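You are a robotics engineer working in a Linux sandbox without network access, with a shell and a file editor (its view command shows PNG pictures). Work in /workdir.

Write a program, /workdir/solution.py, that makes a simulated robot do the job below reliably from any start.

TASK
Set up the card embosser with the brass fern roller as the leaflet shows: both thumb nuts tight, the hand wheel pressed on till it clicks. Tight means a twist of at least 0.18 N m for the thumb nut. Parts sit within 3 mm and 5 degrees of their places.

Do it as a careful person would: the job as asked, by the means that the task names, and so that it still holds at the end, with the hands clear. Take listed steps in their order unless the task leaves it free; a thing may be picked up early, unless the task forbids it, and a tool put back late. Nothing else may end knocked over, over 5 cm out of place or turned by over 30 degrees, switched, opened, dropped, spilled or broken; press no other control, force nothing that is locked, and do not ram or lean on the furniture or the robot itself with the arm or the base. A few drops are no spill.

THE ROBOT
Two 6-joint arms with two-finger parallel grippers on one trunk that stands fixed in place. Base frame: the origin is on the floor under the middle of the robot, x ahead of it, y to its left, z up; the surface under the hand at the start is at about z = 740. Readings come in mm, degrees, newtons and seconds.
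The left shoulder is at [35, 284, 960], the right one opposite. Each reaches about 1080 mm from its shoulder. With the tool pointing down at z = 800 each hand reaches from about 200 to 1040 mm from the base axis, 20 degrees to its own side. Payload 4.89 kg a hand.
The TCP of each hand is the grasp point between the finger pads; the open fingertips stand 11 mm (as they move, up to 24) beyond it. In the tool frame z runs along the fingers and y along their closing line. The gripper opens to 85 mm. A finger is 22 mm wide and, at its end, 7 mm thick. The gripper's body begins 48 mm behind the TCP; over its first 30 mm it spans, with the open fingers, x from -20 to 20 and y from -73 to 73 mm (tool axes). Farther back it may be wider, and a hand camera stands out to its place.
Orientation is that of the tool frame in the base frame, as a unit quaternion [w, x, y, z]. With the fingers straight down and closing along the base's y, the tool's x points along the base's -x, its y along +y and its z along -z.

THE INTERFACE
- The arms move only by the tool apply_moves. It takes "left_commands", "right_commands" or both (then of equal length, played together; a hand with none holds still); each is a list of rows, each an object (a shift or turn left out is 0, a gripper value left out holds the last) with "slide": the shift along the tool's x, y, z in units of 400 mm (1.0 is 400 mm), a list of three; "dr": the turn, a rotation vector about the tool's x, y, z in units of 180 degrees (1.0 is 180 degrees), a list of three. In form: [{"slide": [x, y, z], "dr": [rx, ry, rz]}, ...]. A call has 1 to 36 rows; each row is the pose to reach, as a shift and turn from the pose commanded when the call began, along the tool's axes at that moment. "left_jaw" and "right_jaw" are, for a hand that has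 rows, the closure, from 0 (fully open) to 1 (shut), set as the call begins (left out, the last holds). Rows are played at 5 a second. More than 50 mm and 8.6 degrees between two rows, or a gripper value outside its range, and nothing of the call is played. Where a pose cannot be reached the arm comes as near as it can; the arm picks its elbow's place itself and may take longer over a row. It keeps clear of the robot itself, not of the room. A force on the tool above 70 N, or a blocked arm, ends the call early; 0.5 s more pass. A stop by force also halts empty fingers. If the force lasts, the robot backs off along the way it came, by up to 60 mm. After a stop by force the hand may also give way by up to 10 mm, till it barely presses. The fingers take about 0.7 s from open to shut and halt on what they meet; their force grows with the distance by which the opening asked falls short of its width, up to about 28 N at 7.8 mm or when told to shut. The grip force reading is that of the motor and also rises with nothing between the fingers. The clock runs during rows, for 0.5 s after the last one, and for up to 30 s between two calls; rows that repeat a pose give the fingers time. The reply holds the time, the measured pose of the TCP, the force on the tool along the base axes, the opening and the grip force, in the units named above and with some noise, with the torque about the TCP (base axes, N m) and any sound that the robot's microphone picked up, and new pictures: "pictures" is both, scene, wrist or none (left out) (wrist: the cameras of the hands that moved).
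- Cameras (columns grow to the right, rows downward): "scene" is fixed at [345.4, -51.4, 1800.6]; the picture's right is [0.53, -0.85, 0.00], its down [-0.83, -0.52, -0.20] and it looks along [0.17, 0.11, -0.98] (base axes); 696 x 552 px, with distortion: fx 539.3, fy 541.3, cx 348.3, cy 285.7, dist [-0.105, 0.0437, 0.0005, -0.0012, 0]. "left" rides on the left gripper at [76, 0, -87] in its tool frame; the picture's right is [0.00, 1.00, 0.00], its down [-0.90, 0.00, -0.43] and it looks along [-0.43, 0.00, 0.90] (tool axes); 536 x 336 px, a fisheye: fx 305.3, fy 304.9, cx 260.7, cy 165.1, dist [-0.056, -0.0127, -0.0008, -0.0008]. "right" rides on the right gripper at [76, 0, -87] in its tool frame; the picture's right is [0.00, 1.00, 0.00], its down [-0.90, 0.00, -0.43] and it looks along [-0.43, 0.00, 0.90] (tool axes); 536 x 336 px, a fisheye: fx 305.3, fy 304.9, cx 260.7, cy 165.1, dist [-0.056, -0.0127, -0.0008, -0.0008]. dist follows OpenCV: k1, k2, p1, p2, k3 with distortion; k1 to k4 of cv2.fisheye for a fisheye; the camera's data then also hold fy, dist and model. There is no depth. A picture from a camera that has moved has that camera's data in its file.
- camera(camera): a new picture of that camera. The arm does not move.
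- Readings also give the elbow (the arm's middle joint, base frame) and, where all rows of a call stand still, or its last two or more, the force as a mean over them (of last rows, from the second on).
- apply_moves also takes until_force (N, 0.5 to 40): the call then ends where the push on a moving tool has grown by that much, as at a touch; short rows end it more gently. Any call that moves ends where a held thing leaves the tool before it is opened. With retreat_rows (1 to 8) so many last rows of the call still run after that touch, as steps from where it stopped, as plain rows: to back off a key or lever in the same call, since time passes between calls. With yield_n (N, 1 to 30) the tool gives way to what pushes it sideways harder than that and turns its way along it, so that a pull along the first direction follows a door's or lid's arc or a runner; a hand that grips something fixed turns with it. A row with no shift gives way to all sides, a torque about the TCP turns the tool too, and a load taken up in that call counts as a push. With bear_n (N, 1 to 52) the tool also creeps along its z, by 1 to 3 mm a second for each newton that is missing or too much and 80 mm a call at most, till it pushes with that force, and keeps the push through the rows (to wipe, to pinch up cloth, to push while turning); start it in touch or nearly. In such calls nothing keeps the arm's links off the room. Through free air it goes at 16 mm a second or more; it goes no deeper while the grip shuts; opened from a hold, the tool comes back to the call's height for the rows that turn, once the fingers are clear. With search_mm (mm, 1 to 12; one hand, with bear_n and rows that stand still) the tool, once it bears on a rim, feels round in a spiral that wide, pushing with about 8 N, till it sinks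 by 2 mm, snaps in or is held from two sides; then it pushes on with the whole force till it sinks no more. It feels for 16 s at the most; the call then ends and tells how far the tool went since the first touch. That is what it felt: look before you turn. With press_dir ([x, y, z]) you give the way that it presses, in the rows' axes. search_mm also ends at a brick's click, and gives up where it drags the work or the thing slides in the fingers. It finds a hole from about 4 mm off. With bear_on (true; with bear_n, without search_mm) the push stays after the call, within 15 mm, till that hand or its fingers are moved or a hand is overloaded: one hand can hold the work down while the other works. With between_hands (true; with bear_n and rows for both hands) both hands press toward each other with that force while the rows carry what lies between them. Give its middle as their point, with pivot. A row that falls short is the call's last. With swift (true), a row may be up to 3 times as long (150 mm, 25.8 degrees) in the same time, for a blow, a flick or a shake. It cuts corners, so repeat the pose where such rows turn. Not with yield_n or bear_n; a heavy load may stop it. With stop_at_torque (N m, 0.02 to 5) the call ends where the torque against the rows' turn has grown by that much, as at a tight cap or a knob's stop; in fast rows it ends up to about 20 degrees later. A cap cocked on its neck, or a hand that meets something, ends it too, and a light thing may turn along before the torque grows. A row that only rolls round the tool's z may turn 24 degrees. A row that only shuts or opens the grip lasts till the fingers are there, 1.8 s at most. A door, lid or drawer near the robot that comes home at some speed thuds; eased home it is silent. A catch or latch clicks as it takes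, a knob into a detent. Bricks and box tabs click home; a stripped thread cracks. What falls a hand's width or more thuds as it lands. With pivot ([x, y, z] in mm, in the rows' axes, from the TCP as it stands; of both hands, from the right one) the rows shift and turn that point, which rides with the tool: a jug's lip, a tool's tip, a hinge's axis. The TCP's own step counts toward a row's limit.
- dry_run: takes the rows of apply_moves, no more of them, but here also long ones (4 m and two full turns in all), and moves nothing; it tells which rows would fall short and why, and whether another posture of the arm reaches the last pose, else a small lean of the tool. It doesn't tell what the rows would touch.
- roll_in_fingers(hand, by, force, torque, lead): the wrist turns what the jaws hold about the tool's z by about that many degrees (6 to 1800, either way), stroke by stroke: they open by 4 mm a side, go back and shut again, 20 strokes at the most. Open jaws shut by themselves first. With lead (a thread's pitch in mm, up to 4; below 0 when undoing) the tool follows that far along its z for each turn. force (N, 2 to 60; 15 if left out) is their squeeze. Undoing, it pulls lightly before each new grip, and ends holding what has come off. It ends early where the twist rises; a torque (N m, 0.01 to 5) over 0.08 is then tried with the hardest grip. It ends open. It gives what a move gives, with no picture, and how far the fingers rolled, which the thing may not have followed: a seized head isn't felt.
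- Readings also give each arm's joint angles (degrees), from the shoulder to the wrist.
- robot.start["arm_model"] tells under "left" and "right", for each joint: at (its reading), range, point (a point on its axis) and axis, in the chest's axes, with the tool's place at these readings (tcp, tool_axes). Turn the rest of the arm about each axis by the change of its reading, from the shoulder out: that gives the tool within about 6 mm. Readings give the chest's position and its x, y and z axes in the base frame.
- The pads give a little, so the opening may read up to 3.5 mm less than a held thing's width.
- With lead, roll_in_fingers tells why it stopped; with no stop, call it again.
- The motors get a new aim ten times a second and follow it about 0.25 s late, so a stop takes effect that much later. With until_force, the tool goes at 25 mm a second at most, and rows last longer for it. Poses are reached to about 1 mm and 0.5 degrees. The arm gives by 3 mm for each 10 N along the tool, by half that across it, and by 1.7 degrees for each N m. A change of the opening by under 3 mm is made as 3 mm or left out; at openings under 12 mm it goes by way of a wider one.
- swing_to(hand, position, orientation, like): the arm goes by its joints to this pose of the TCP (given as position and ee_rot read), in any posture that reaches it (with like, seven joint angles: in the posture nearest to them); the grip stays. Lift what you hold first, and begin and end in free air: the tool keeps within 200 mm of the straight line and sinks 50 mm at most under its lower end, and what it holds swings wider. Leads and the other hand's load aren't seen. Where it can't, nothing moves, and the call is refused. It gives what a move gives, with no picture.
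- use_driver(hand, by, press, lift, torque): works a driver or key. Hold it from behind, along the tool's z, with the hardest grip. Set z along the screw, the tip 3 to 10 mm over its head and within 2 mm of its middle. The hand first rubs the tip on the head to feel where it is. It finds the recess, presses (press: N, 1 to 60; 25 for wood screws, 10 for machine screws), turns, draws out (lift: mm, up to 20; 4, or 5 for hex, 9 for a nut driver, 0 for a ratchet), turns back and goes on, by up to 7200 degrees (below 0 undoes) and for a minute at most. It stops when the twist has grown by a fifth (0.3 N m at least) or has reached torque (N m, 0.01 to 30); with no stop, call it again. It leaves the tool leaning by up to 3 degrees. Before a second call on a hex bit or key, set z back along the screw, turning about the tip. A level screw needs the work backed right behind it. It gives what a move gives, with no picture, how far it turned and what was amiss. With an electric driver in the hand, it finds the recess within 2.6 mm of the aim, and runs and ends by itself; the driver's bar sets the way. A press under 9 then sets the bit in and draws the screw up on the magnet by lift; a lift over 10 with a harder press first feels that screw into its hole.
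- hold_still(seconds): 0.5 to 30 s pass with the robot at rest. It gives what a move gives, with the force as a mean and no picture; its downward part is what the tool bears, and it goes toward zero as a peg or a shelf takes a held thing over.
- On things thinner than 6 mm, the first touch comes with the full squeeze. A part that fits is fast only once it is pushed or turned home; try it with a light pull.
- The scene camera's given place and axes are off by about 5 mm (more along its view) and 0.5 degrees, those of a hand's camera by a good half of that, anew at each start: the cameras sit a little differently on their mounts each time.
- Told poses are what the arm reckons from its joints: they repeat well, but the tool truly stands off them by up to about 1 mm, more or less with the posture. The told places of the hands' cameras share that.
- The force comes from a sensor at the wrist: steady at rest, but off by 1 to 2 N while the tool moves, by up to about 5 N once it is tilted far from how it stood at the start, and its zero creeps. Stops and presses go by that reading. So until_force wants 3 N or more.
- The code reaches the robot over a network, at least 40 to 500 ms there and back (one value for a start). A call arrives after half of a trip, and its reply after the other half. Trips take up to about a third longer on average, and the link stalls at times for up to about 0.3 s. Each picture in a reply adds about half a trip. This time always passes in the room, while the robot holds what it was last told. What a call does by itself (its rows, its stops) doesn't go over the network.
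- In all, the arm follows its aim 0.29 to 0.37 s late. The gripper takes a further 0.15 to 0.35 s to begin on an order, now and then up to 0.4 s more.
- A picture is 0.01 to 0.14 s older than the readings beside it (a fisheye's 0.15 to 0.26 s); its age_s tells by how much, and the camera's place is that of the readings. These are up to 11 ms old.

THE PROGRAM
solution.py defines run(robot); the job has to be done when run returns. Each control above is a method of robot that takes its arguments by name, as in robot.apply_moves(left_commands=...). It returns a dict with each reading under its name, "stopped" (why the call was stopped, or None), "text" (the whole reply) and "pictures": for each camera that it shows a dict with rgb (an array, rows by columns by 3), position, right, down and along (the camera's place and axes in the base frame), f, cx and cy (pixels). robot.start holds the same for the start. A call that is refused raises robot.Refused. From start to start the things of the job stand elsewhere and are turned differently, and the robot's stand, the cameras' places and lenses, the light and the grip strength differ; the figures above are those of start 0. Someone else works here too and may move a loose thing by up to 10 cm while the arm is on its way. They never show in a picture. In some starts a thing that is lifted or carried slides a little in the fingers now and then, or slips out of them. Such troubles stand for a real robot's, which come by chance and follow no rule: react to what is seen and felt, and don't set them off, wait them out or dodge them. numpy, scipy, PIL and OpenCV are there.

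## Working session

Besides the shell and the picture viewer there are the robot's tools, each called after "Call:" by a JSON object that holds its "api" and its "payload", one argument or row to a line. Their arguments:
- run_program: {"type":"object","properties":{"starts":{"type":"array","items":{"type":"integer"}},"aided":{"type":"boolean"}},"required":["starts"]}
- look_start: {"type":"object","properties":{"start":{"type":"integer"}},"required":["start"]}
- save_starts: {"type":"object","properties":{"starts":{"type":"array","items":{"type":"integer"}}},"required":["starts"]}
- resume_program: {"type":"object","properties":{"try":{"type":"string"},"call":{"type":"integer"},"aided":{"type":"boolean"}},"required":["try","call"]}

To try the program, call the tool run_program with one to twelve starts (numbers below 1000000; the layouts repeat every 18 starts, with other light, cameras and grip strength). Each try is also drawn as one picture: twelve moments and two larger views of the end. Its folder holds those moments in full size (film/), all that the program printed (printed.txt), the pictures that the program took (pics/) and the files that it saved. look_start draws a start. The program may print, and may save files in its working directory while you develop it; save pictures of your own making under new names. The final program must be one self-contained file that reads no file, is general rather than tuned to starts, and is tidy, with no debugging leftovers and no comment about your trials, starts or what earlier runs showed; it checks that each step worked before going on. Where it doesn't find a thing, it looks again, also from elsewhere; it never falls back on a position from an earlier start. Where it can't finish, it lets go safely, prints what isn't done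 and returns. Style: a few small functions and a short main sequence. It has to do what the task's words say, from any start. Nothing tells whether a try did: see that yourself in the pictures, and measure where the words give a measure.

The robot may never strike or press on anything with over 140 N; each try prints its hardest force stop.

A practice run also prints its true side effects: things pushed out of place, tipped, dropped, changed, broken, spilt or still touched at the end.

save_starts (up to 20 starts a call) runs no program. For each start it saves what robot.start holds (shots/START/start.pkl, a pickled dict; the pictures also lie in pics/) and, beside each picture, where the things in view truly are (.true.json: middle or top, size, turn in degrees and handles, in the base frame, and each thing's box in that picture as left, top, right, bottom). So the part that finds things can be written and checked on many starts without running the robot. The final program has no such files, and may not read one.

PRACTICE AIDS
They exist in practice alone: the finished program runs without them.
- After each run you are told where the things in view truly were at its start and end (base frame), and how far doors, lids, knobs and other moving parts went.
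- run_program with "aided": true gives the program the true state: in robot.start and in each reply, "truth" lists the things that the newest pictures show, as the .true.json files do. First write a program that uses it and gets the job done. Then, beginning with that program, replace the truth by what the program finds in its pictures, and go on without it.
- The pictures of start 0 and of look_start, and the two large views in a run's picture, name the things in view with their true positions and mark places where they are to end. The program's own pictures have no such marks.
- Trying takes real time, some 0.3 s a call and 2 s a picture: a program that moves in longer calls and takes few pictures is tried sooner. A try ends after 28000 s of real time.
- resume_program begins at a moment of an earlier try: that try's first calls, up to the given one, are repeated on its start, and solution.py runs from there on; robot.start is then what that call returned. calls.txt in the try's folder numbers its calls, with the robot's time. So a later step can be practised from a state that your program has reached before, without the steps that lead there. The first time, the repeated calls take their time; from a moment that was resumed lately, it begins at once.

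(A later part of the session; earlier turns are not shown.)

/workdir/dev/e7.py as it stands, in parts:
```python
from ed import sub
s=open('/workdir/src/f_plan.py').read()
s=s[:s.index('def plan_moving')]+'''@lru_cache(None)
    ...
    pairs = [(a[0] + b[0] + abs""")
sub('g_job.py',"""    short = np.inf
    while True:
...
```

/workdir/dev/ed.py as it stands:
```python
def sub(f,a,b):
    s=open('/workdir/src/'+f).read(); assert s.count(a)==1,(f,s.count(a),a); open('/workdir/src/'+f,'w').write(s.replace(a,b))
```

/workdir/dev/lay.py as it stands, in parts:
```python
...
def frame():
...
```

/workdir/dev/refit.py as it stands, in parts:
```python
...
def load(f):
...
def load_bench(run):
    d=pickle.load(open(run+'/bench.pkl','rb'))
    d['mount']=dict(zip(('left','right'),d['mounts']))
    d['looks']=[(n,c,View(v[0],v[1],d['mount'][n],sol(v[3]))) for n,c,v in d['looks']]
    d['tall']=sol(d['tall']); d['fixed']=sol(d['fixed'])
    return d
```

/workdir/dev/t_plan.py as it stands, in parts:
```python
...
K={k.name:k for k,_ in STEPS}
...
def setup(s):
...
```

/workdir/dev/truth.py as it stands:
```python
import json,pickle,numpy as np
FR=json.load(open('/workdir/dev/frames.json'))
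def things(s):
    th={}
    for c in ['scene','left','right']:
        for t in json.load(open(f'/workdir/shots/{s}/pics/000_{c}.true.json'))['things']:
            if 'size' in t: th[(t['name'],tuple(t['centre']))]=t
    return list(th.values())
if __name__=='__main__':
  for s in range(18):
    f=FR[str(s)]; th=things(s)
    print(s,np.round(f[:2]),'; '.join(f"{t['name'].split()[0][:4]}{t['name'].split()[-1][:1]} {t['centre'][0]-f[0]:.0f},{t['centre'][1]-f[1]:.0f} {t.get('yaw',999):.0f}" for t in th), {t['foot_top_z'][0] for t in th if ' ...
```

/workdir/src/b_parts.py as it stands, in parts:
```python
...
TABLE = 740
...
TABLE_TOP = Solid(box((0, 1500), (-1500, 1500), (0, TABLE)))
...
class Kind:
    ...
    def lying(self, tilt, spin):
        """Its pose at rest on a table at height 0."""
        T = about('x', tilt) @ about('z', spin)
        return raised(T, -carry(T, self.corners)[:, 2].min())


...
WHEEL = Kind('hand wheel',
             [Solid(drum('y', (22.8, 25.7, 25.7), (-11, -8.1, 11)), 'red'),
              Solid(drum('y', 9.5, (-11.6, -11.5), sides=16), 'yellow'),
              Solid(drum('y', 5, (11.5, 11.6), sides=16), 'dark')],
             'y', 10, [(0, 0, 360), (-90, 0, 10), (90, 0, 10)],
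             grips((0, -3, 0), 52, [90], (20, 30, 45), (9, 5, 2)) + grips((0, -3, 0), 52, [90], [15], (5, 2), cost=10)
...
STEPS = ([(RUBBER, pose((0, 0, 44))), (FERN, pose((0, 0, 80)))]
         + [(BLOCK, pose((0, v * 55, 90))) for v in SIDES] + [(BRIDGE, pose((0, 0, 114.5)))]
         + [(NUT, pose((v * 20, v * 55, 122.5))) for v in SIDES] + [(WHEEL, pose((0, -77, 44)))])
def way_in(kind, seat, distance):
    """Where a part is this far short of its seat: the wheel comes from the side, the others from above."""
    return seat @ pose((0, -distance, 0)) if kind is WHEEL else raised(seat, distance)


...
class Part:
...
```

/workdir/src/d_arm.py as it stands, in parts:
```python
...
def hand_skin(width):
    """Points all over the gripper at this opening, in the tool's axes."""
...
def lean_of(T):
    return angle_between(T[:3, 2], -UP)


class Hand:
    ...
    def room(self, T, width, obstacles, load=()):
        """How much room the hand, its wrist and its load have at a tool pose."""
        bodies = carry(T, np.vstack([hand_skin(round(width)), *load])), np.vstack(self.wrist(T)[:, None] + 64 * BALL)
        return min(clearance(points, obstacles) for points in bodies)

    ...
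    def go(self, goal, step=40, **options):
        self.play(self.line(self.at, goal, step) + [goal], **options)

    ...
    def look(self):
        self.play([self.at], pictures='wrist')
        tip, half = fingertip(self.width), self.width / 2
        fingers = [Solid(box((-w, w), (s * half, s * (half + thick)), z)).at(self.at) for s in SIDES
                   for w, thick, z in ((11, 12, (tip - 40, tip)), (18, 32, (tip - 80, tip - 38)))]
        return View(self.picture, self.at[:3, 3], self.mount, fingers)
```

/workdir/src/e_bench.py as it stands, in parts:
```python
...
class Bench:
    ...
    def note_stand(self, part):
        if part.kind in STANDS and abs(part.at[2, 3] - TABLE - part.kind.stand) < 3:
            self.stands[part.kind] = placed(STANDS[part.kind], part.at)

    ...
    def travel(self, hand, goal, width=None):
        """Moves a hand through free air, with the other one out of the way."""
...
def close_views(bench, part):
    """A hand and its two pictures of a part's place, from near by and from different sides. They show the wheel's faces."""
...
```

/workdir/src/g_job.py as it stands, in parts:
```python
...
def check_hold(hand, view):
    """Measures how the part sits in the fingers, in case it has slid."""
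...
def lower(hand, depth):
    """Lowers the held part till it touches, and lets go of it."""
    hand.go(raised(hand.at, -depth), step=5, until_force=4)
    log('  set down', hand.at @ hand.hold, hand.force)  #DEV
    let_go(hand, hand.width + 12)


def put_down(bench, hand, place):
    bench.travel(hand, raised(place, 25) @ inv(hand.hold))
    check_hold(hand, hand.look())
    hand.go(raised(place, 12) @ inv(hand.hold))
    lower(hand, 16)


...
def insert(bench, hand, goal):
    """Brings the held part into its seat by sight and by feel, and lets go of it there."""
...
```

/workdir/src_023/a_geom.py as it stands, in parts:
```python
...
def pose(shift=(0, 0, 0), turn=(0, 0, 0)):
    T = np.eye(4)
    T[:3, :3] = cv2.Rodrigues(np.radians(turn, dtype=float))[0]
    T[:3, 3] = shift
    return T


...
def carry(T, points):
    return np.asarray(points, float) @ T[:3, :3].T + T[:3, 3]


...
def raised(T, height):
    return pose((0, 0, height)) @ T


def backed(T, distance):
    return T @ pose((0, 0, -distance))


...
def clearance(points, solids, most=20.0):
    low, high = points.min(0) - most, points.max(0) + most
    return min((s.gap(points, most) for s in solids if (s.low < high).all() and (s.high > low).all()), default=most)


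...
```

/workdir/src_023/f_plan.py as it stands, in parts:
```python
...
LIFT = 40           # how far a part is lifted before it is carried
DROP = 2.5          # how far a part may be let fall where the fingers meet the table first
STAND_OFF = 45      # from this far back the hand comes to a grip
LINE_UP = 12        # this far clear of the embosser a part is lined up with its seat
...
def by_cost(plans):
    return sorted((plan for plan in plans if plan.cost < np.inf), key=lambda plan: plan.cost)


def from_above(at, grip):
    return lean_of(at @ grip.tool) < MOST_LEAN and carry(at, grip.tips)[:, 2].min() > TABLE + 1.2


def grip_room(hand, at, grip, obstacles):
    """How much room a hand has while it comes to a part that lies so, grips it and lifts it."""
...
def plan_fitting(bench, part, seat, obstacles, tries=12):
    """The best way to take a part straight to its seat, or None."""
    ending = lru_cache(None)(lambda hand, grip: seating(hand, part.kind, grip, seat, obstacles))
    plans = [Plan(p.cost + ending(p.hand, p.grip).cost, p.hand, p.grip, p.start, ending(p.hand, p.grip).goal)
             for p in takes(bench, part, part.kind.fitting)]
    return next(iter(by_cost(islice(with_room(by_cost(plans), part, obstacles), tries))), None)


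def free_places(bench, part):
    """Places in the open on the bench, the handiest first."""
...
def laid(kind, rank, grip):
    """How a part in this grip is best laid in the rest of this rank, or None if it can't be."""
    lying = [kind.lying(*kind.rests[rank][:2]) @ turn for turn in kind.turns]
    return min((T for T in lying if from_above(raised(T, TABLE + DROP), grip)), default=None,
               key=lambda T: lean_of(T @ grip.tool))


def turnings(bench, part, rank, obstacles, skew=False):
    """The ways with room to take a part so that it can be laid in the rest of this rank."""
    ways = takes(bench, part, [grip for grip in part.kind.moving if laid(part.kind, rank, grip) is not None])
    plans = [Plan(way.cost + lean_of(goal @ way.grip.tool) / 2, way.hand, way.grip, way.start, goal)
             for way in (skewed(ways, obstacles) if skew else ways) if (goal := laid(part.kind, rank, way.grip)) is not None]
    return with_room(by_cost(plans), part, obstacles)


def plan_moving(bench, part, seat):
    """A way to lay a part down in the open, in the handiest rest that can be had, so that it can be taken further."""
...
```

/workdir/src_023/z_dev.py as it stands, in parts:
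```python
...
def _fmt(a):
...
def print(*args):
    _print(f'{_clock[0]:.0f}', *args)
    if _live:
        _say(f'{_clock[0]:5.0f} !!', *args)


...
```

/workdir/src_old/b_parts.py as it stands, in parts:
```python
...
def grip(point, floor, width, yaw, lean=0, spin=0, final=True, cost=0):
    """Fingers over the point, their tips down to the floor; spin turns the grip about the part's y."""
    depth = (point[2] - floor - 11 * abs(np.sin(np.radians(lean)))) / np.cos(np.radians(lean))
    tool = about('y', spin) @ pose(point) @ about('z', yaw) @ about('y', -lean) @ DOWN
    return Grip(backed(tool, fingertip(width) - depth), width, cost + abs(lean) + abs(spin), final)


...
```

```bash
cd /workdir && grep -n "stopped:" runs/027_start141/log.txt | grep -v "as much as was asked" | cut -c1-200; awk '/EXP dropped/{f=1} f' runs/027_start141/log.txt | grep -v "as much as was" | cut -c1-200 | head -70
```

```text
25:  139    stopped: stopped in row 13 (right hand): the held thing left the tool; the commanded pose is now the measured 
34:  203    stopped: stopped in row 3 (left hand): the force on the tool passed its limit at 105 N (the readings are from 
82:  488    stopped: stopped in row 2 (left hand): the held thing left the tool; the commanded pose is now the measured o 
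227: 1315    stopped: stopped in row 4 (right hand): the arm was blocked (forearm on something outside); the commanded pos 
383: 2238    stopped: stopped in row 4 (left hand): the held thing left the tool; the commanded pose is now the measured o 
  205 EXP dropped pressure block 30.74 1.94
  215 recognise pressure block <765.3 92.2 736.8 | -1.4 -2.0 -71.4> ((0.83, <745.6 87.7 750.6 | 83.6 39.3 39.3>))
   [k013_inspect]   224 recognise pressure block <745.6 87.7 750.6 | 83.6 39.3 39.3> ((0.88, <745.9 87.8 750.6 | 83.7 39.0 39.0>))
   [k014_inspect]    [k015_take]   229 take left pressure block 0.98 <-0.1 -0.0 0.3 | 0.0 -0.1 0.0> tool <751.0 83.6 768.1 | 56.6 155.8 -7.5> 15.00
  235   gripped <0.7 -0.1 -0.8 | -0.0 0.2 -0.1> 29.60 33.40 [-0.30 0.20 0.70]
   [k016_hold]   241   hold 0.72 <-0.6 -0.0 -0.1 | 0.0 0.0 0.0> 0.72 <-0.7 -0.0 0.0 | -0.0 -0.5 -0.0>
  245   set down <705.3 92.6 751.0 | -69.1 69.3 -69.4> [0.20 0.10 1.10]
  258 recognise pressure block <705.3 92.6 751.0 | -69.1 69.3 -69.4> ((0.86, <704.4 92.7 750.6 | 69.2 69.4 69.4>))
   [k017_inspect]    [k018_take]   264 take left pressure block 0.92 <-0.1 -0.0 -0.0 | -0.0 0.2 -0.0> tool <718.4 92.8 766.5 | 0.0 -180.0 0.0> 0.00
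  269   gripped <-0.0 0.1 -0.4 | -0.2 -0.1 0.4> 29.60 33.80 [-0.20 -0.10 1.00]
   [k019_hold]   274   hold 0.90 <-0.3 -0.0 -0.2 | 0.0 0.0 0.0> 0.90 <-0.3 -0.0 -0.2 | -0.0 0.2 0.0>
  278   set down <705.2 92.2 750.7 | -69.3 68.8 -69.4> [0.40 -0.50 1.20]
  291 recognise pressure block <705.2 92.2 750.7 | -69.3 68.8 -69.4> ((0.86, <704.9 92.1 750.6 | 69.2 69.5 69.5>))
   [k020_inspect]    [k021_take]   297 take left pressure block 0.98 <0.2 -0.0 0.1 | 0.0 -0.2 0.0> tool <719.0 92.0 766.5 | 0.8 -180.0 0.0> 0.00
  302   gripped <-0.0 0.1 -0.3 | -0.0 0.3 -0.4> 29.60 33.80 [-0.20 -0.10 0.30]
   [k022_hold]   307   hold 0.94 <-0.2 -0.0 -0.1 | 0.0 0.0 0.0> 0.94 <-0.2 -0.0 -0.1 | -0.0 0.6 0.0>
  311   set down <705.1 92.6 750.8 | -69.3 69.5 -69.3> [-0.70 0.00 1.90]
  326 recognise pressure block <705.1 92.6 750.8 | -69.3 69.5 -69.3> ((0.89, <704.9 92.6 750.6 | 69.4 69.0 69.0>))
   [k023_inspect]    [k024_take]   331 take left pressure block 0.98 <-0.1 -0.0 0.1 | 0.0 -0.2 0.0> tool <719.0 92.6 766.5 | 0.3 180.0 0.0> 0.00
  337   gripped <-0.3 0.2 -0.1 | 0.0 0.1 0.0> 29.60 34.00 [0.30 0.20 1.30]
   [k025_hold]   342   hold 0.90 <-0.1 -0.0 -0.1 | 0.0 0.0 0.0> 0.81 <1.0 0.0 -1.9 | 0.0 -8.9 -0.0>
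  346   set down <705.3 92.6 750.6 | -69.2 69.5 -69.5> [0.20 0.40 0.70]
  361 recognise pressure block <705.3 92.6 750.6 | -69.2 69.5 -69.5> ((0.89, <704.9 92.2 750.6 | 69.5 69.0 69.0>))
   [k026_inspect]    [k027_take]   366 take left pressure block 0.95 <-0.3 -0.0 0.3 | 0.0 -0.2 0.0> tool <719.2 92.5 766.5 | 0.3 180.0 0.0> 0.00
  371   gripped <-0.8 -0.6 -0.4 | -0.2 0.0 0.0> 30.00 33.30 [-0.10 -0.20 0.50]
   [k028_hold]   376   hold 0.97 <0.2 0.0 -0.4 | 0.0 0.0 0.0> 1.00 <0.2 0.0 -0.4 | 0.0 -0.5 0.0>
  380   set down <705.6 93.2 750.8 | -68.9 69.5 -69.3> [0.50 -0.20 1.30]
  399 recognise pressure block <705.6 93.2 750.8 | -68.9 69.5 -69.3> ((0.88, <705.5 91.4 750.6 | 69.6 68.8 68.8>))
   [k029_inspect]    [k030_take]   411 take left pressure block 0.94 <-1.7 -0.0 -0.0 | -0.0 0.0 -0.0> tool <719.5 92.9 766.5 | 1.0 180.0 0.0> 0.00
  416   gripped <0.2 -0.6 -0.5 | 0.1 -0.1 0.4> 29.60 33.70 [-0.30 0.60 0.20]
   [k031_hold]   421   hold 0.90 <-0.1 -0.0 0.1 | 0.0 0.0 0.0> 0.78 <1.4 -0.0 -2.3 | -0.0 -10.5 -0.0>
  425   set down <705.0 92.8 750.4 | -69.4 69.1 -69.5> [0.50 0.40 1.30]
  440 recognise pressure block <705.0 92.8 750.4 | -69.4 69.1 -69.5> ((0.86, <704.5 92.7 750.6 | 69.2 69.4 69.4>))
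   [k032_inspect]    [k033_take]   445 take left pressure block 0.92 <0.1 -0.0 -0.0 | 0.0 -0.0 0.0> tool <718.5 92.7 766.5 | 0.3 -180.0 0.0> 0.00
  450   gripped <0.4 0.0 -0.1 | -0.2 -0.1 -0.4> 29.60 34.00 [-0.10 0.00 0.10]
   [k034_hold]   455   hold 0.84 <-0.1 -0.0 -0.1 | 0.0 0.0 0.0> 0.73 <1.3 0.1 -2.2 | -0.0 -9.1 -0.0>
  459   set down <705.8 92.5 750.7 | -69.2 69.6 -69.5> [0.20 -0.10 1.00]
  473 recognise pressure block <705.8 92.5 750.7 | -69.2 69.6 -69.5> ((0.86, <705.7 92.4 750.6 | 69.4 69.1 69.1>))
   [k035_inspect]    [k036_take]   478 take left pressure block 1.00 <-0.1 -0.0 0.1 | -0.0 0.1 -0.0> tool <719.8 92.3 766.5 | 0.5 180.0 0.0> 0.00
  484   gripped <0.6 -0.1 -0.7 | 0.3 0.1 0.0> 29.60 34.20 [0.20 -0.30 0.70]
  488    stopped: stopped in row 2 (left hand): the held thing left the tool; the commanded pose is now the measured o 
  488 !! Trying again: the pressure block slipped out of the fingers.
  503 recognise pressure block <705.7 92.5 750.0 | -68.9 69.6 -69.4> ((0.85, <705.4 95.3 750.6 | 70.6 67.2 67.2>))
   [k037_inspect]    [k038_take]   508 take left pressure block 0.95 <0.1 -0.0 0.4 | -0.0 0.2 -0.0> tool <719.8 94.5 766.5 | 4.7 179.9 0.0> 0.00
  513   gripped <-0.8 -0.0 -0.1 | -0.1 0.1 0.1> 29.60 34.00 [0.30 0.20 0.30]
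   [k039_hold]   518   hold 0.97 <-0.3 -0.1 0.3 | 0.0 0.0 0.0> 0.97 <-0.3 -0.1 0.4 | 0.0 0.5 -0.0>
  522   set down <705.7 93.2 750.4 | -69.3 69.0 -69.2> [0.10 0.00 1.10]
  537 recognise pressure block <705.7 93.2 750.4 | -69.3 69.0 -69.2> ((0.89, <705.2 93.3 750.6 | 69.2 69.4 69.4>))
   [k040_inspect]    [k041_take]   542 take left pressure block 0.98 <0.1 -0.0 0.0 | -0.0 0.0 -0.0> tool <719.3 93.3 766.5 | 0.3 -180.0 0.0> 0.00
  548   gripped <-0.2 -0.2 -0.7 | 0.1 -0.1 -0.1> 29.60 33.20 [0.60 0.50 0.90]
   [k042_hold]   552   hold 0.94 <-0.1 -0.1 -0.5 | 0.0 0.0 0.0> 0.94 <-0.1 -0.1 -0.5 | -0.0 -0.2 0.0>
  556   set down <705.5 92.8 751.1 | -69.3 69.3 -69.5> [0.30 0.00 0.80]
  572 recognise pressure block <705.5 92.8 751.1 | -69.3 69.3 -69.5> ((0.88, <705.5 93.0 750.6 | 69.2 69.4 69.4>))
   [k043_inspect]    [k044_take]   576 take left pressure block 1.00 <0.1 -0.0 0.0 | 0.0 -0.0 0.0> tool <719.6 93.0 766.5 | 0.3 -180.0 0.0> 0.00
  582   gripped <-0.3 -0.8 0.4 | 0.0 -0.1 0.1> 29.60 34.10 [0.40 0.10 0.40]
   [k045_hold]   587   hold 0.87 <-0.1 -0.0 0.0 | 0.0 0.0 0.0> 0.73 <1.4 0.0 -2.2 | 0.0 -10.1 -0.0>
  591   set down <705.4 92.7 750.6 | -69.3 69.1 -69.3> [0.30 0.20 0.80]
  606 recognise pressure block <705.4 92.7 750.6 | -69.3 69.1 -69.3> ((0.87, <704.8 92.5 750.6 | 69.3 69.3 69.3>))
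   [k046_inspect]    [k047_take]   610 take left pressure block 1.00 <-0.5 -0.0 0.3 | -0.0 0.0 -0.0> tool <719.1 93.0 766.5 | 0.1 180.0 0.0> 0.00
  616   gripped <-0.1 0.0 0.3 | 0.2 -0.1 0.2> 29.60 33.90 [0.30 -0.20 -0.20]
   [k048_hold]   621   hold 0.97 <0.0 0.0 -0.3 | 0.0 0.0 0.0> 0.97 <-0.0 -0.1 -0.2 | -0.0 0.1 -0.0>
  625   set down <705.6 92.6 751.0 | -69.5 69.7 -69.5> [0.10 -0.20 0.90]
  640 recognise pressure block <705.6 92.6 751.0 | -69.5 69.7 -69.5> ((0.88, <705.5 92.4 750.6 | 69.1 69.5 69.5>))
   [k049_inspect]    [k050_take]   644 take left pressure block 0.95 <-0.2 -0.0 0.0 | -0.0 0.1 -0.0> tool <719.6 92.6 766.5 | 0.4 -180.0 0.0> 0.00
  650   gripped <-0.4 -0.7 -0.1 | -0.0 -0.0 0.0> 29.60 34.00 [0.10 -0.10 0.40]
   [k051_hold]   655   hold 0.94 <0.1 -0.0 -0.4 | 0.0 0.0 0.0> 0.94 <0.1 0.0 -0.3 | -0.0 0.7 0.0>
  659   set down <705.0 92.5 751.0 | -69.1 69.4 -69.5> [0.50 -0.30 0.50]
  674 recognise pressure block <705.0 92.5 751.0 | -69.1 69.4 -69.5> ((0.86, <705.1 92.3 750.6 | 69.5 68.9 68.9>))
   [k052_inspect]    [k053_take]   679 take left pressure block 0.97 <-0.2 -0.0 -0.0 | 0.0 -0.1 0.0> tool <719.1 92.5 766.5 | 0.5 180.0 0.0> 0.00
  684   gripped <-0.7 0.2 0.0 | 0.1 0.5 0.3> 29.60 33.90 [0.60 0.10 0.70]
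```

```bash
cd /workdir && sed -n 215,235p runs/027_start141/log.txt | cut -c1-260; sed -n 28,36p runs/027_start141/log.txt | cut -c1-260; grep -h "blocked" runs/02*/log.txt | cut -c1-200
```

```text
 1230   set down <705.1 92.9 751.1 | -69.4 69.4 -69.6> [0.30 -0.50 0.80]
 1232 !! EXP TROUBLE the pressure block could not be fitted
 1248 recognise thumb nut <706.5 -227.4 757.4 | -90.2 -155.7 0.2> ((0.88, <706.5 -227.6 755.5 | 178.1 -26.3 -0.0>))
   [k103_inspect]    [k104_take]  1254 take right thumb nut 0.97 <0.6 -0.3 0.0 | 0.0 -0.0 -0.0> tool <696.6 -230.2 768.0 | -17.2 149.1 4.6> 30.00
 1260   gripped <-0.2 -0.1 -0.3 | -0.2 -0.1 0.2> 24.40 34.30 [-1.80 0.10 2.70]
   [k105_hold]  1269   hold 0.97 <-3.5 0.2 3.2 | 0.0 0.0 0.0> 0.95 <-3.9 0.2 3.8 | -0.0 -1.3 0.0>
 1273    stopped: stopped in row 5 (right hand): the force on the tool changed by as much as was asked; the commanded  
 1273   set down <706.7 -226.8 751.2 | -91.1 -52.2 -90.6> [-3.30 0.60 4.00]
 1290 recognise thumb nut <706.7 -226.8 751.2 | -91.1 -52.2 -90.6> ((0.58, <707.7 -228.5 752.9 | 29.2 110.7 110.7>))
   [k106_inspect]    [k107_take]  1298 take right thumb nut 0.88 <0.0 -0.0 0.4 | -0.2 -0.0 0.0> tool <720.2 -206.3 768.0 | 69.9 -119.5 28.9> 45.00
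 1303   gripped <0.1 -0.0 0.3 | 0.0 0.2 -0.1> 24.10 33.10 [1.90 -1.20 0.00]
   [k108_hold]  1312   hold 0.26 <-2.9 -0.2 3.7 | 0.0 0.0 0.0> 0.41 <-0.0 0.2 0.3 | 0.0 21.7 -0.0>
 1315    stopped: stopped in row 4 (right hand): the arm was blocked (forearm on something outside); the commanded pos 
 1317   set down <707.4 -219.4 755.5 | 0.0 4.0 0.2> [-1.20 0.60 0.80]
 1331 recognise thumb nut <707.4 -219.4 755.5 | 0.0 4.0 0.2> ((0.96, <710.6 -219.7 740.5 | 0.0 0.0 -18.9>))
   [k109_inspect]    [k110_take]  1336 take right thumb nut 0.88 <0.1 -0.1 -0.0 | 0.0 0.0 0.0> tool <710.8 -219.8 767.8 | 17.4 -179.2 0.0> 0.00
 1342   gripped <0.2 -0.6 -0.2 | -0.0 0.1 -0.1> 25.20 34.00 [-0.20 -0.40 1.20]
 1349   gripped <-0.3 0.7 -0.5 | -0.0 0.1 -0.2> 24.10 33.40 [-0.30 0.80 1.40]
 1360 EXP dropped thumb nut 44.63 28.66
 1370 recognise thumb nut <778.5 -181.2 743.5 | 6.7 -28.3 26.1> ((0.96, <781.2 -202.8 740.5 | 0.0 0.0 -18.6>))
   [k111_inspect]  1370 !! EXP got back thumb nut
   [k008_inspect]    [k009_take]   162 take left pressure block 0.00 <0.0 0.0 0.0 | 0.0 0.0 0.0> tool <750.7 191.1 768.1 | -8.4 149.8 2.3> 30.00
  162 !! EXP TROUBLE the pressure block is no longer where it was
  173 recognise pressure block <758.9 192.0 739.8 | 0.0 0.0 6.5> ((0.77, <701.2 152.6 739.8 | 0.0 0.0 3.3>))
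   [k010_inspect]   184 recognise pressure block <701.2 152.6 739.8 | 0.0 0.0 3.3> ((0.99, <701.7 152.3 739.8 | 0.0 0.0 3.4>))
   [k011_inspect]    [k012_take]   189 take left pressure block 0.99 <-0.1 0.3 0.0 | 0.0 0.0 0.1> tool <701.6 152.5 775.3 | 5.6 -179.9 0.0> 0.00
  194   gripped <-0.7 -0.1 -0.2 | -0.0 0.3 -0.0> 21.20 34.20 [0.10 0.00 0.30]
  203    stopped: stopped in row 3 (left hand): the force on the tool passed its limit at 105 N (the readings are from 
  205 EXP dropped pressure block 30.74 1.94
  215 recognise pressure block <765.3 92.2 736.8 | -1.4 -2.0 -71.4> ((0.83, <745.6 87.7 750.6 | 83.6 39.3 39.3>))
 1315    stopped: stopped in row 4 (right hand): the arm was blocked (forearm on something outside); the commanded pos 
```

```bash
cd /workdir && cat > dev/t_loop.py <<'EOF'
from refit import *
import t_plan
def bench_of(run):
    d=load_bench('/workdir/runs/'+run); b=t_plan.setup(int(run.split('start')[1])%18)
    for h,f in zip(b.hands,d['frames']): h.frame=f
    b.frame=d['frame']; b.tall=d['tall']; b.fixed=[TABLE_TOP]+d['fixed'][1:]; b.stands={}
    b.loose=[Part(K[n],T,s) for n,T,s in d['loose']]
    for p in b.loose: b.note_stand(p)
    return b
if __name__=='__main__':
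  for run,k in (('027_start138','k066'),('027_start141','k020')):
    b=bench_of(run); d=load(glob.glob(f'/workdir/runs/{run}/{k}_inspect.pkl')[0])
    part=d['part']; part.at=d['seen'][0]; b.loose=d['bench'].loose+[part]; seat=dict(STEPS)[part.kind]
    obstacles=b.obstacles(part); places=free_places(b,part); others=[s for s in obstacles if s is not TABLE_TOP]
    print(run,S._fmt(part.at),len(places),[tuple((p-b.frame[:3,3]).round()[:2]) for p in places])
    for plan in by_cost(islice(turnings(b,part,0,obstacles),12)):
        T=plan.goal@plan.grip.tool
        res=[(grip_room(plan.hand,raised(g,DROP),plan.grip,obstacles)) for g in [pose(places[0],(0,0,yaw))@plan.goal for yaw in range(0,360,30)]]
        print(plan.hand.name,round(plan.cost),plan.grip.width,'lean',round(lean_of(plan.start@plan.grip.tool)),round(lean_of(T)),'cam z',round(T[2,0],2),'table room',round(plan.hand.room(pose(places[0])@raised(T,DROP),plan.grip.opening,[TABLE_TOP]),1),np.round(res))
EOF
python3 dev/t_loop.py
```

```text
027_start138 <582.3 205.4 752.9 | 69.3 69.3 69.3> 10 [(np.float64(-100.0), np.float64(180.0)), (np.float64(-130.0), np.float64(180.0)), (np.float64(-100.0), np.float64(220.0)), (np.float64(-130.0), np.float64(220.0)), (np.float64(-60.0), np.float64(180.0)), (np.float64(-100.0), np.float64(260.0)), (np.float64(-130.0), np.float64(260.0)), (np.float64(-100.0), np.float64(300.0)), (np.float64(-60.0), np.float64(220.0)), (np.float64(-130.0), np.float64(300.0))]
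left 81 25 lean 30 60 cam z -0.87 table room -17.9 [-inf -inf -inf -inf -inf -inf -inf -inf -inf -inf -inf -inf]
left 84 25 lean 30 60 cam z -0.87 table room -15.3 [-inf -inf -inf -inf -inf -inf -inf -inf -inf -inf -inf -inf]
left 87 25 lean 30 60 cam z -0.87 table room -12.7 [-inf -inf -inf -inf -inf -inf -inf -inf -inf -inf -inf -inf]
left 90 25 lean 30 60 cam z -0.87 table room -16.4 [-inf -inf -inf -inf -inf -inf -inf -inf -inf -inf -inf -inf]
left 93 25 lean 30 60 cam z -0.87 table room -13.8 [-inf -inf -inf -inf -inf -inf -inf -inf -inf -inf -inf -inf]
left 96 25 lean 30 60 cam z -0.87 table room -11.2 [-inf -inf -inf -inf -inf -inf -inf -inf -inf -inf -inf -inf]
left 96 25 lean 45 45 cam z -0.71 table room 3.9 [ 20.  10.   5.  -7. -inf -inf  -1.   6.  20.  20.  20.  20.]
left 104 25 lean 45 45 cam z -0.71 table room 3.9 [ 20.  11.   5.  -7. -inf -inf  -2.   3.  20.  20.  20.  20.]
left 107 25 lean 45 45 cam z -0.71 table room 6.0 [ 20.  11.   5.  -6. -inf -inf  -1.   6.  20.  20.  20.  20.]
027_start141 <704.9 92.1 750.6 | 69.2 69.5 69.5> 10 [(np.float64(-130.0), np.float64(19.0)), (np.float64(-130.0), np.float64(-21.0)), (np.float64(-130.0), np.float64(59.0)), (np.float64(-130.0), np.float64(99.0)), (np.float64(-100.0), np.float64(20.0)), (np.float64(-100.0), np.float64(-20.0)), (np.float64(-100.0), np.float64(60.0)), (np.float64(-61.0), np.float64(140.0)), (np.float64(-130.0), np.float64(-61.0)), (np.float64(-21.0), np.float64(140.0))]
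left 113 30 lean 30 60 cam z -0.87 table room -16.8 [-inf -inf -inf -inf -inf -inf -inf -inf -inf -inf -inf -inf]
```

```bash
cd /workdir && python3 - <<'EOF'
import sys; sys.path.insert(0,'dev')
from ed import sub
sub('f_plan.py', '''    lying = [kind.lying(*kind.rests[rank][:2]) @ turn for turn in kind.turns]
    return min((T for T in lying if from_above(raised(T, TABLE + DROP), grip)), default=None,
               key=lambda T: lean_of(T @ grip.tool))
''', '''    lying = [kind.lying(*kind.rests[rank][:2]) @ turn for turn in kind.turns]
    return min((T for T in lying if from_above(raised(T, TABLE + DROP), grip)
                and carry(T @ grip.tool, hand_skin(round(grip.opening)))[:, 2].min() + DROP > 1),
               default=None, key=lambda T: lean_of(T @ grip.tool))
''')
sub('g_job.py', '''    bench.travel(hand, raised(place, 25) @ inv(hand.hold))
    check_hold(hand, hand.look())
    hand.go(raised(place, 12) @ inv(hand.hold))
    lower(hand, 16)
''', '''    bench.travel(hand, raised(place, 25) @ inv(hand.hold))
    lower(hand, 29)
''')
EOF
./build.sh dev
cat > dev/t_flip2.py <<'EOF'
from t_loop import *
from multiprocessing import Pool
B={r:bench_of(r) for r in sys.argv[1].split(',')}
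def one(seed):
    rng=np.random.default_rng(seed); run=list(B)[seed%len(B)]; b=copy.copy(B[run])
    idx=(5,6,2,3)[rng.integers(4)]; kind,seat=STEPS[idx]
    b.fitted=[Part(k,b.frame@s) for k,s in STEPS[:idx]]; b.loose=[p for p in b.loose if p.kind is WHEEL]
    tilt,spin,_=kind.rests[rng.integers(1,len(kind.rests))]
    while True:
        xy=rng.uniform((-150,-400),(150,250))
        part=Part(kind,pose((*(b.frame[:2,3]+xy),740),(0,0,rng.uniform(0,360)))@kind.lying(tilt,spin))
        if clearance(carry(part.at,kind.skin),[s for s in b.obstacles() if s is not TABLE_TOP])>3: break
    b.loose=b.loose+[part]; out=[]; t=t_plan.time.time()
    for h in b.hands: h.load=None; h.at=h.home; h.width=85
    try:
        for n in range(7):
            f=plan_fitting(b,part,seat,b.obstacles(part)); p=f or plan_moving(b,part,seat); h,g=p.hand,p.grip
            if len(close_views(b,part)[1])<2: out.append('NOVIEW')
            b.travel(h,backed(p.start@g.tool,STAND_OFF),g.opening)
            h.at=raised(p.start@g.tool,LIFT); h.load=part; h.hold=inv(g.tool); h.width=g.width
            b.travel(h,(way_in(kind,p.goal,kind.entry+LINE_UP) if f else raised(p.goal,25))@g.tool)
            h.load=None; part.at=p.goal; h.at=backed(p.goal@g.tool,STAND_OFF); h.width=g.width+7
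            out.append(f"{'fit' if f else 'mv'}{h.name[0]} {lean_of(p.start@g.tool):.0f}>{lean_of(p.goal@g.tool):.0f}")
            if f: break
        else: out.append('LOOP')
    except Trouble as e: out.append('TROUBLE '+str(e))
    return f'{seed} {run} {kind.name[:5]} {tilt},{spin} {xy.round()} {t_plan.time.time()-t:.0f}s '+' | '.join(out)
if __name__=='__main__':
    with Pool(2) as P:
        for r in P.imap(one,range(int(sys.argv[2]),int(sys.argv[3]))): print(r,flush=True)
EOF
time python3 dev/t_flip2.py 027_start138,027_start141,026_start113,026_start108 0 80 > /tmp/flip.txt; awk '{print NF}' /tmp/flip.txt | sort -n | uniq -c; grep -E "LOOP|TROUBLE|NOVIEW" /tmp/flip.txt; head -20 /tmp/flip.txt
```

```text
1475 ../solution.py
     14 12
     17 13
     20 15
     27 16
      2 19
12 027_start138 press 90,90 [ 134. -277.] 5s TROUBLE no hand can take the pressure block where it lies
45 027_start141 press 90,0 [  3. 107.] 3s TROUBLE no hand can take the pressure block where it lies
0 027_start138 press 90,0 [ -69. -373.] 2s mvr 45>45 | fitr 0>0
1 027_start141 thumb 180,0 [ 135. -306.] 6s mvr 30>60 | mvl 30>60 | fitr 0>0
2 026_start113 press 90,90 [-60. 129.] 4s mvl 15>15 | mvr 30>60 | fitr 0>0
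3 026_start108 press 90,90 [-79. 121.] 2s mvl 30>60 | fitl 0>0
4 027_start138 press 180,0 [  3. 235.] 4s mvl 30>60 | mvr 30>60 | fitl 0>0
5 027_start141 press 180,0 [-134. -151.] 3s mvl 30>60 | mvr 45>45 | fitl 0>0
6 026_start113 thumb 180,0 [ -47. -160.] 4s mvr 30>60 | mvr 30>60 | fitr 0>0
7 026_start108 press 90,0 [-60. 168.] 2s mvl 30>60 | fitl 0>0
8 027_start138 press 90,90 [ -38. -330.] 1s mvr 45>45 | fitr 0>0
9 027_start141 thumb 180,0 [ 65. 195.] 4s mvl 30>60 | mvl 45>45 | fitl 0>0
10 026_start113 press 180,0 [-88. 138.] 3s mvr 30>60 | mvl 30>60 | fitr 0>0
11 026_start108 thumb 90,0 [-111.  216.] 2s mvl 30>60 | fitl 0>0
12 027_start138 press 90,90 [ 134. -277.] 5s TROUBLE no hand can take the pressure block where it lies
13 027_start141 press 180,0 [-64. 129.] 2s mvl 30>60 | mvl 45>45 | fitl 0>0
14 026_start113 thumb 180,0 [ 65. -96.] 4s mvr 45>45 | mvr 30>60 | fitr 0>0
15 026_start108 press 180,0 [  21. -305.] 4s mvr 30>60 | mvl 30>60 | fitr 0>0
16 027_start138 press 90,0 [ -21. -339.] 1s mvr 30>60 | fitr 0>0
17 027_start141 press 180,0 [-102.  -37.] 3s mvl 30>60 | mvr 45>45 | fitl 0>0
18 026_start113 press 90,0 [  65. -217.] 2s mvr 0>0 | mvr 30>60 | fitr 0>0
19 026_start108 press 90,0 [-57.  67.] 2s mvl 45>45 | fitl 0>0
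real	1m45.677s
user	3m22.945s
sys	0m0.207s
```

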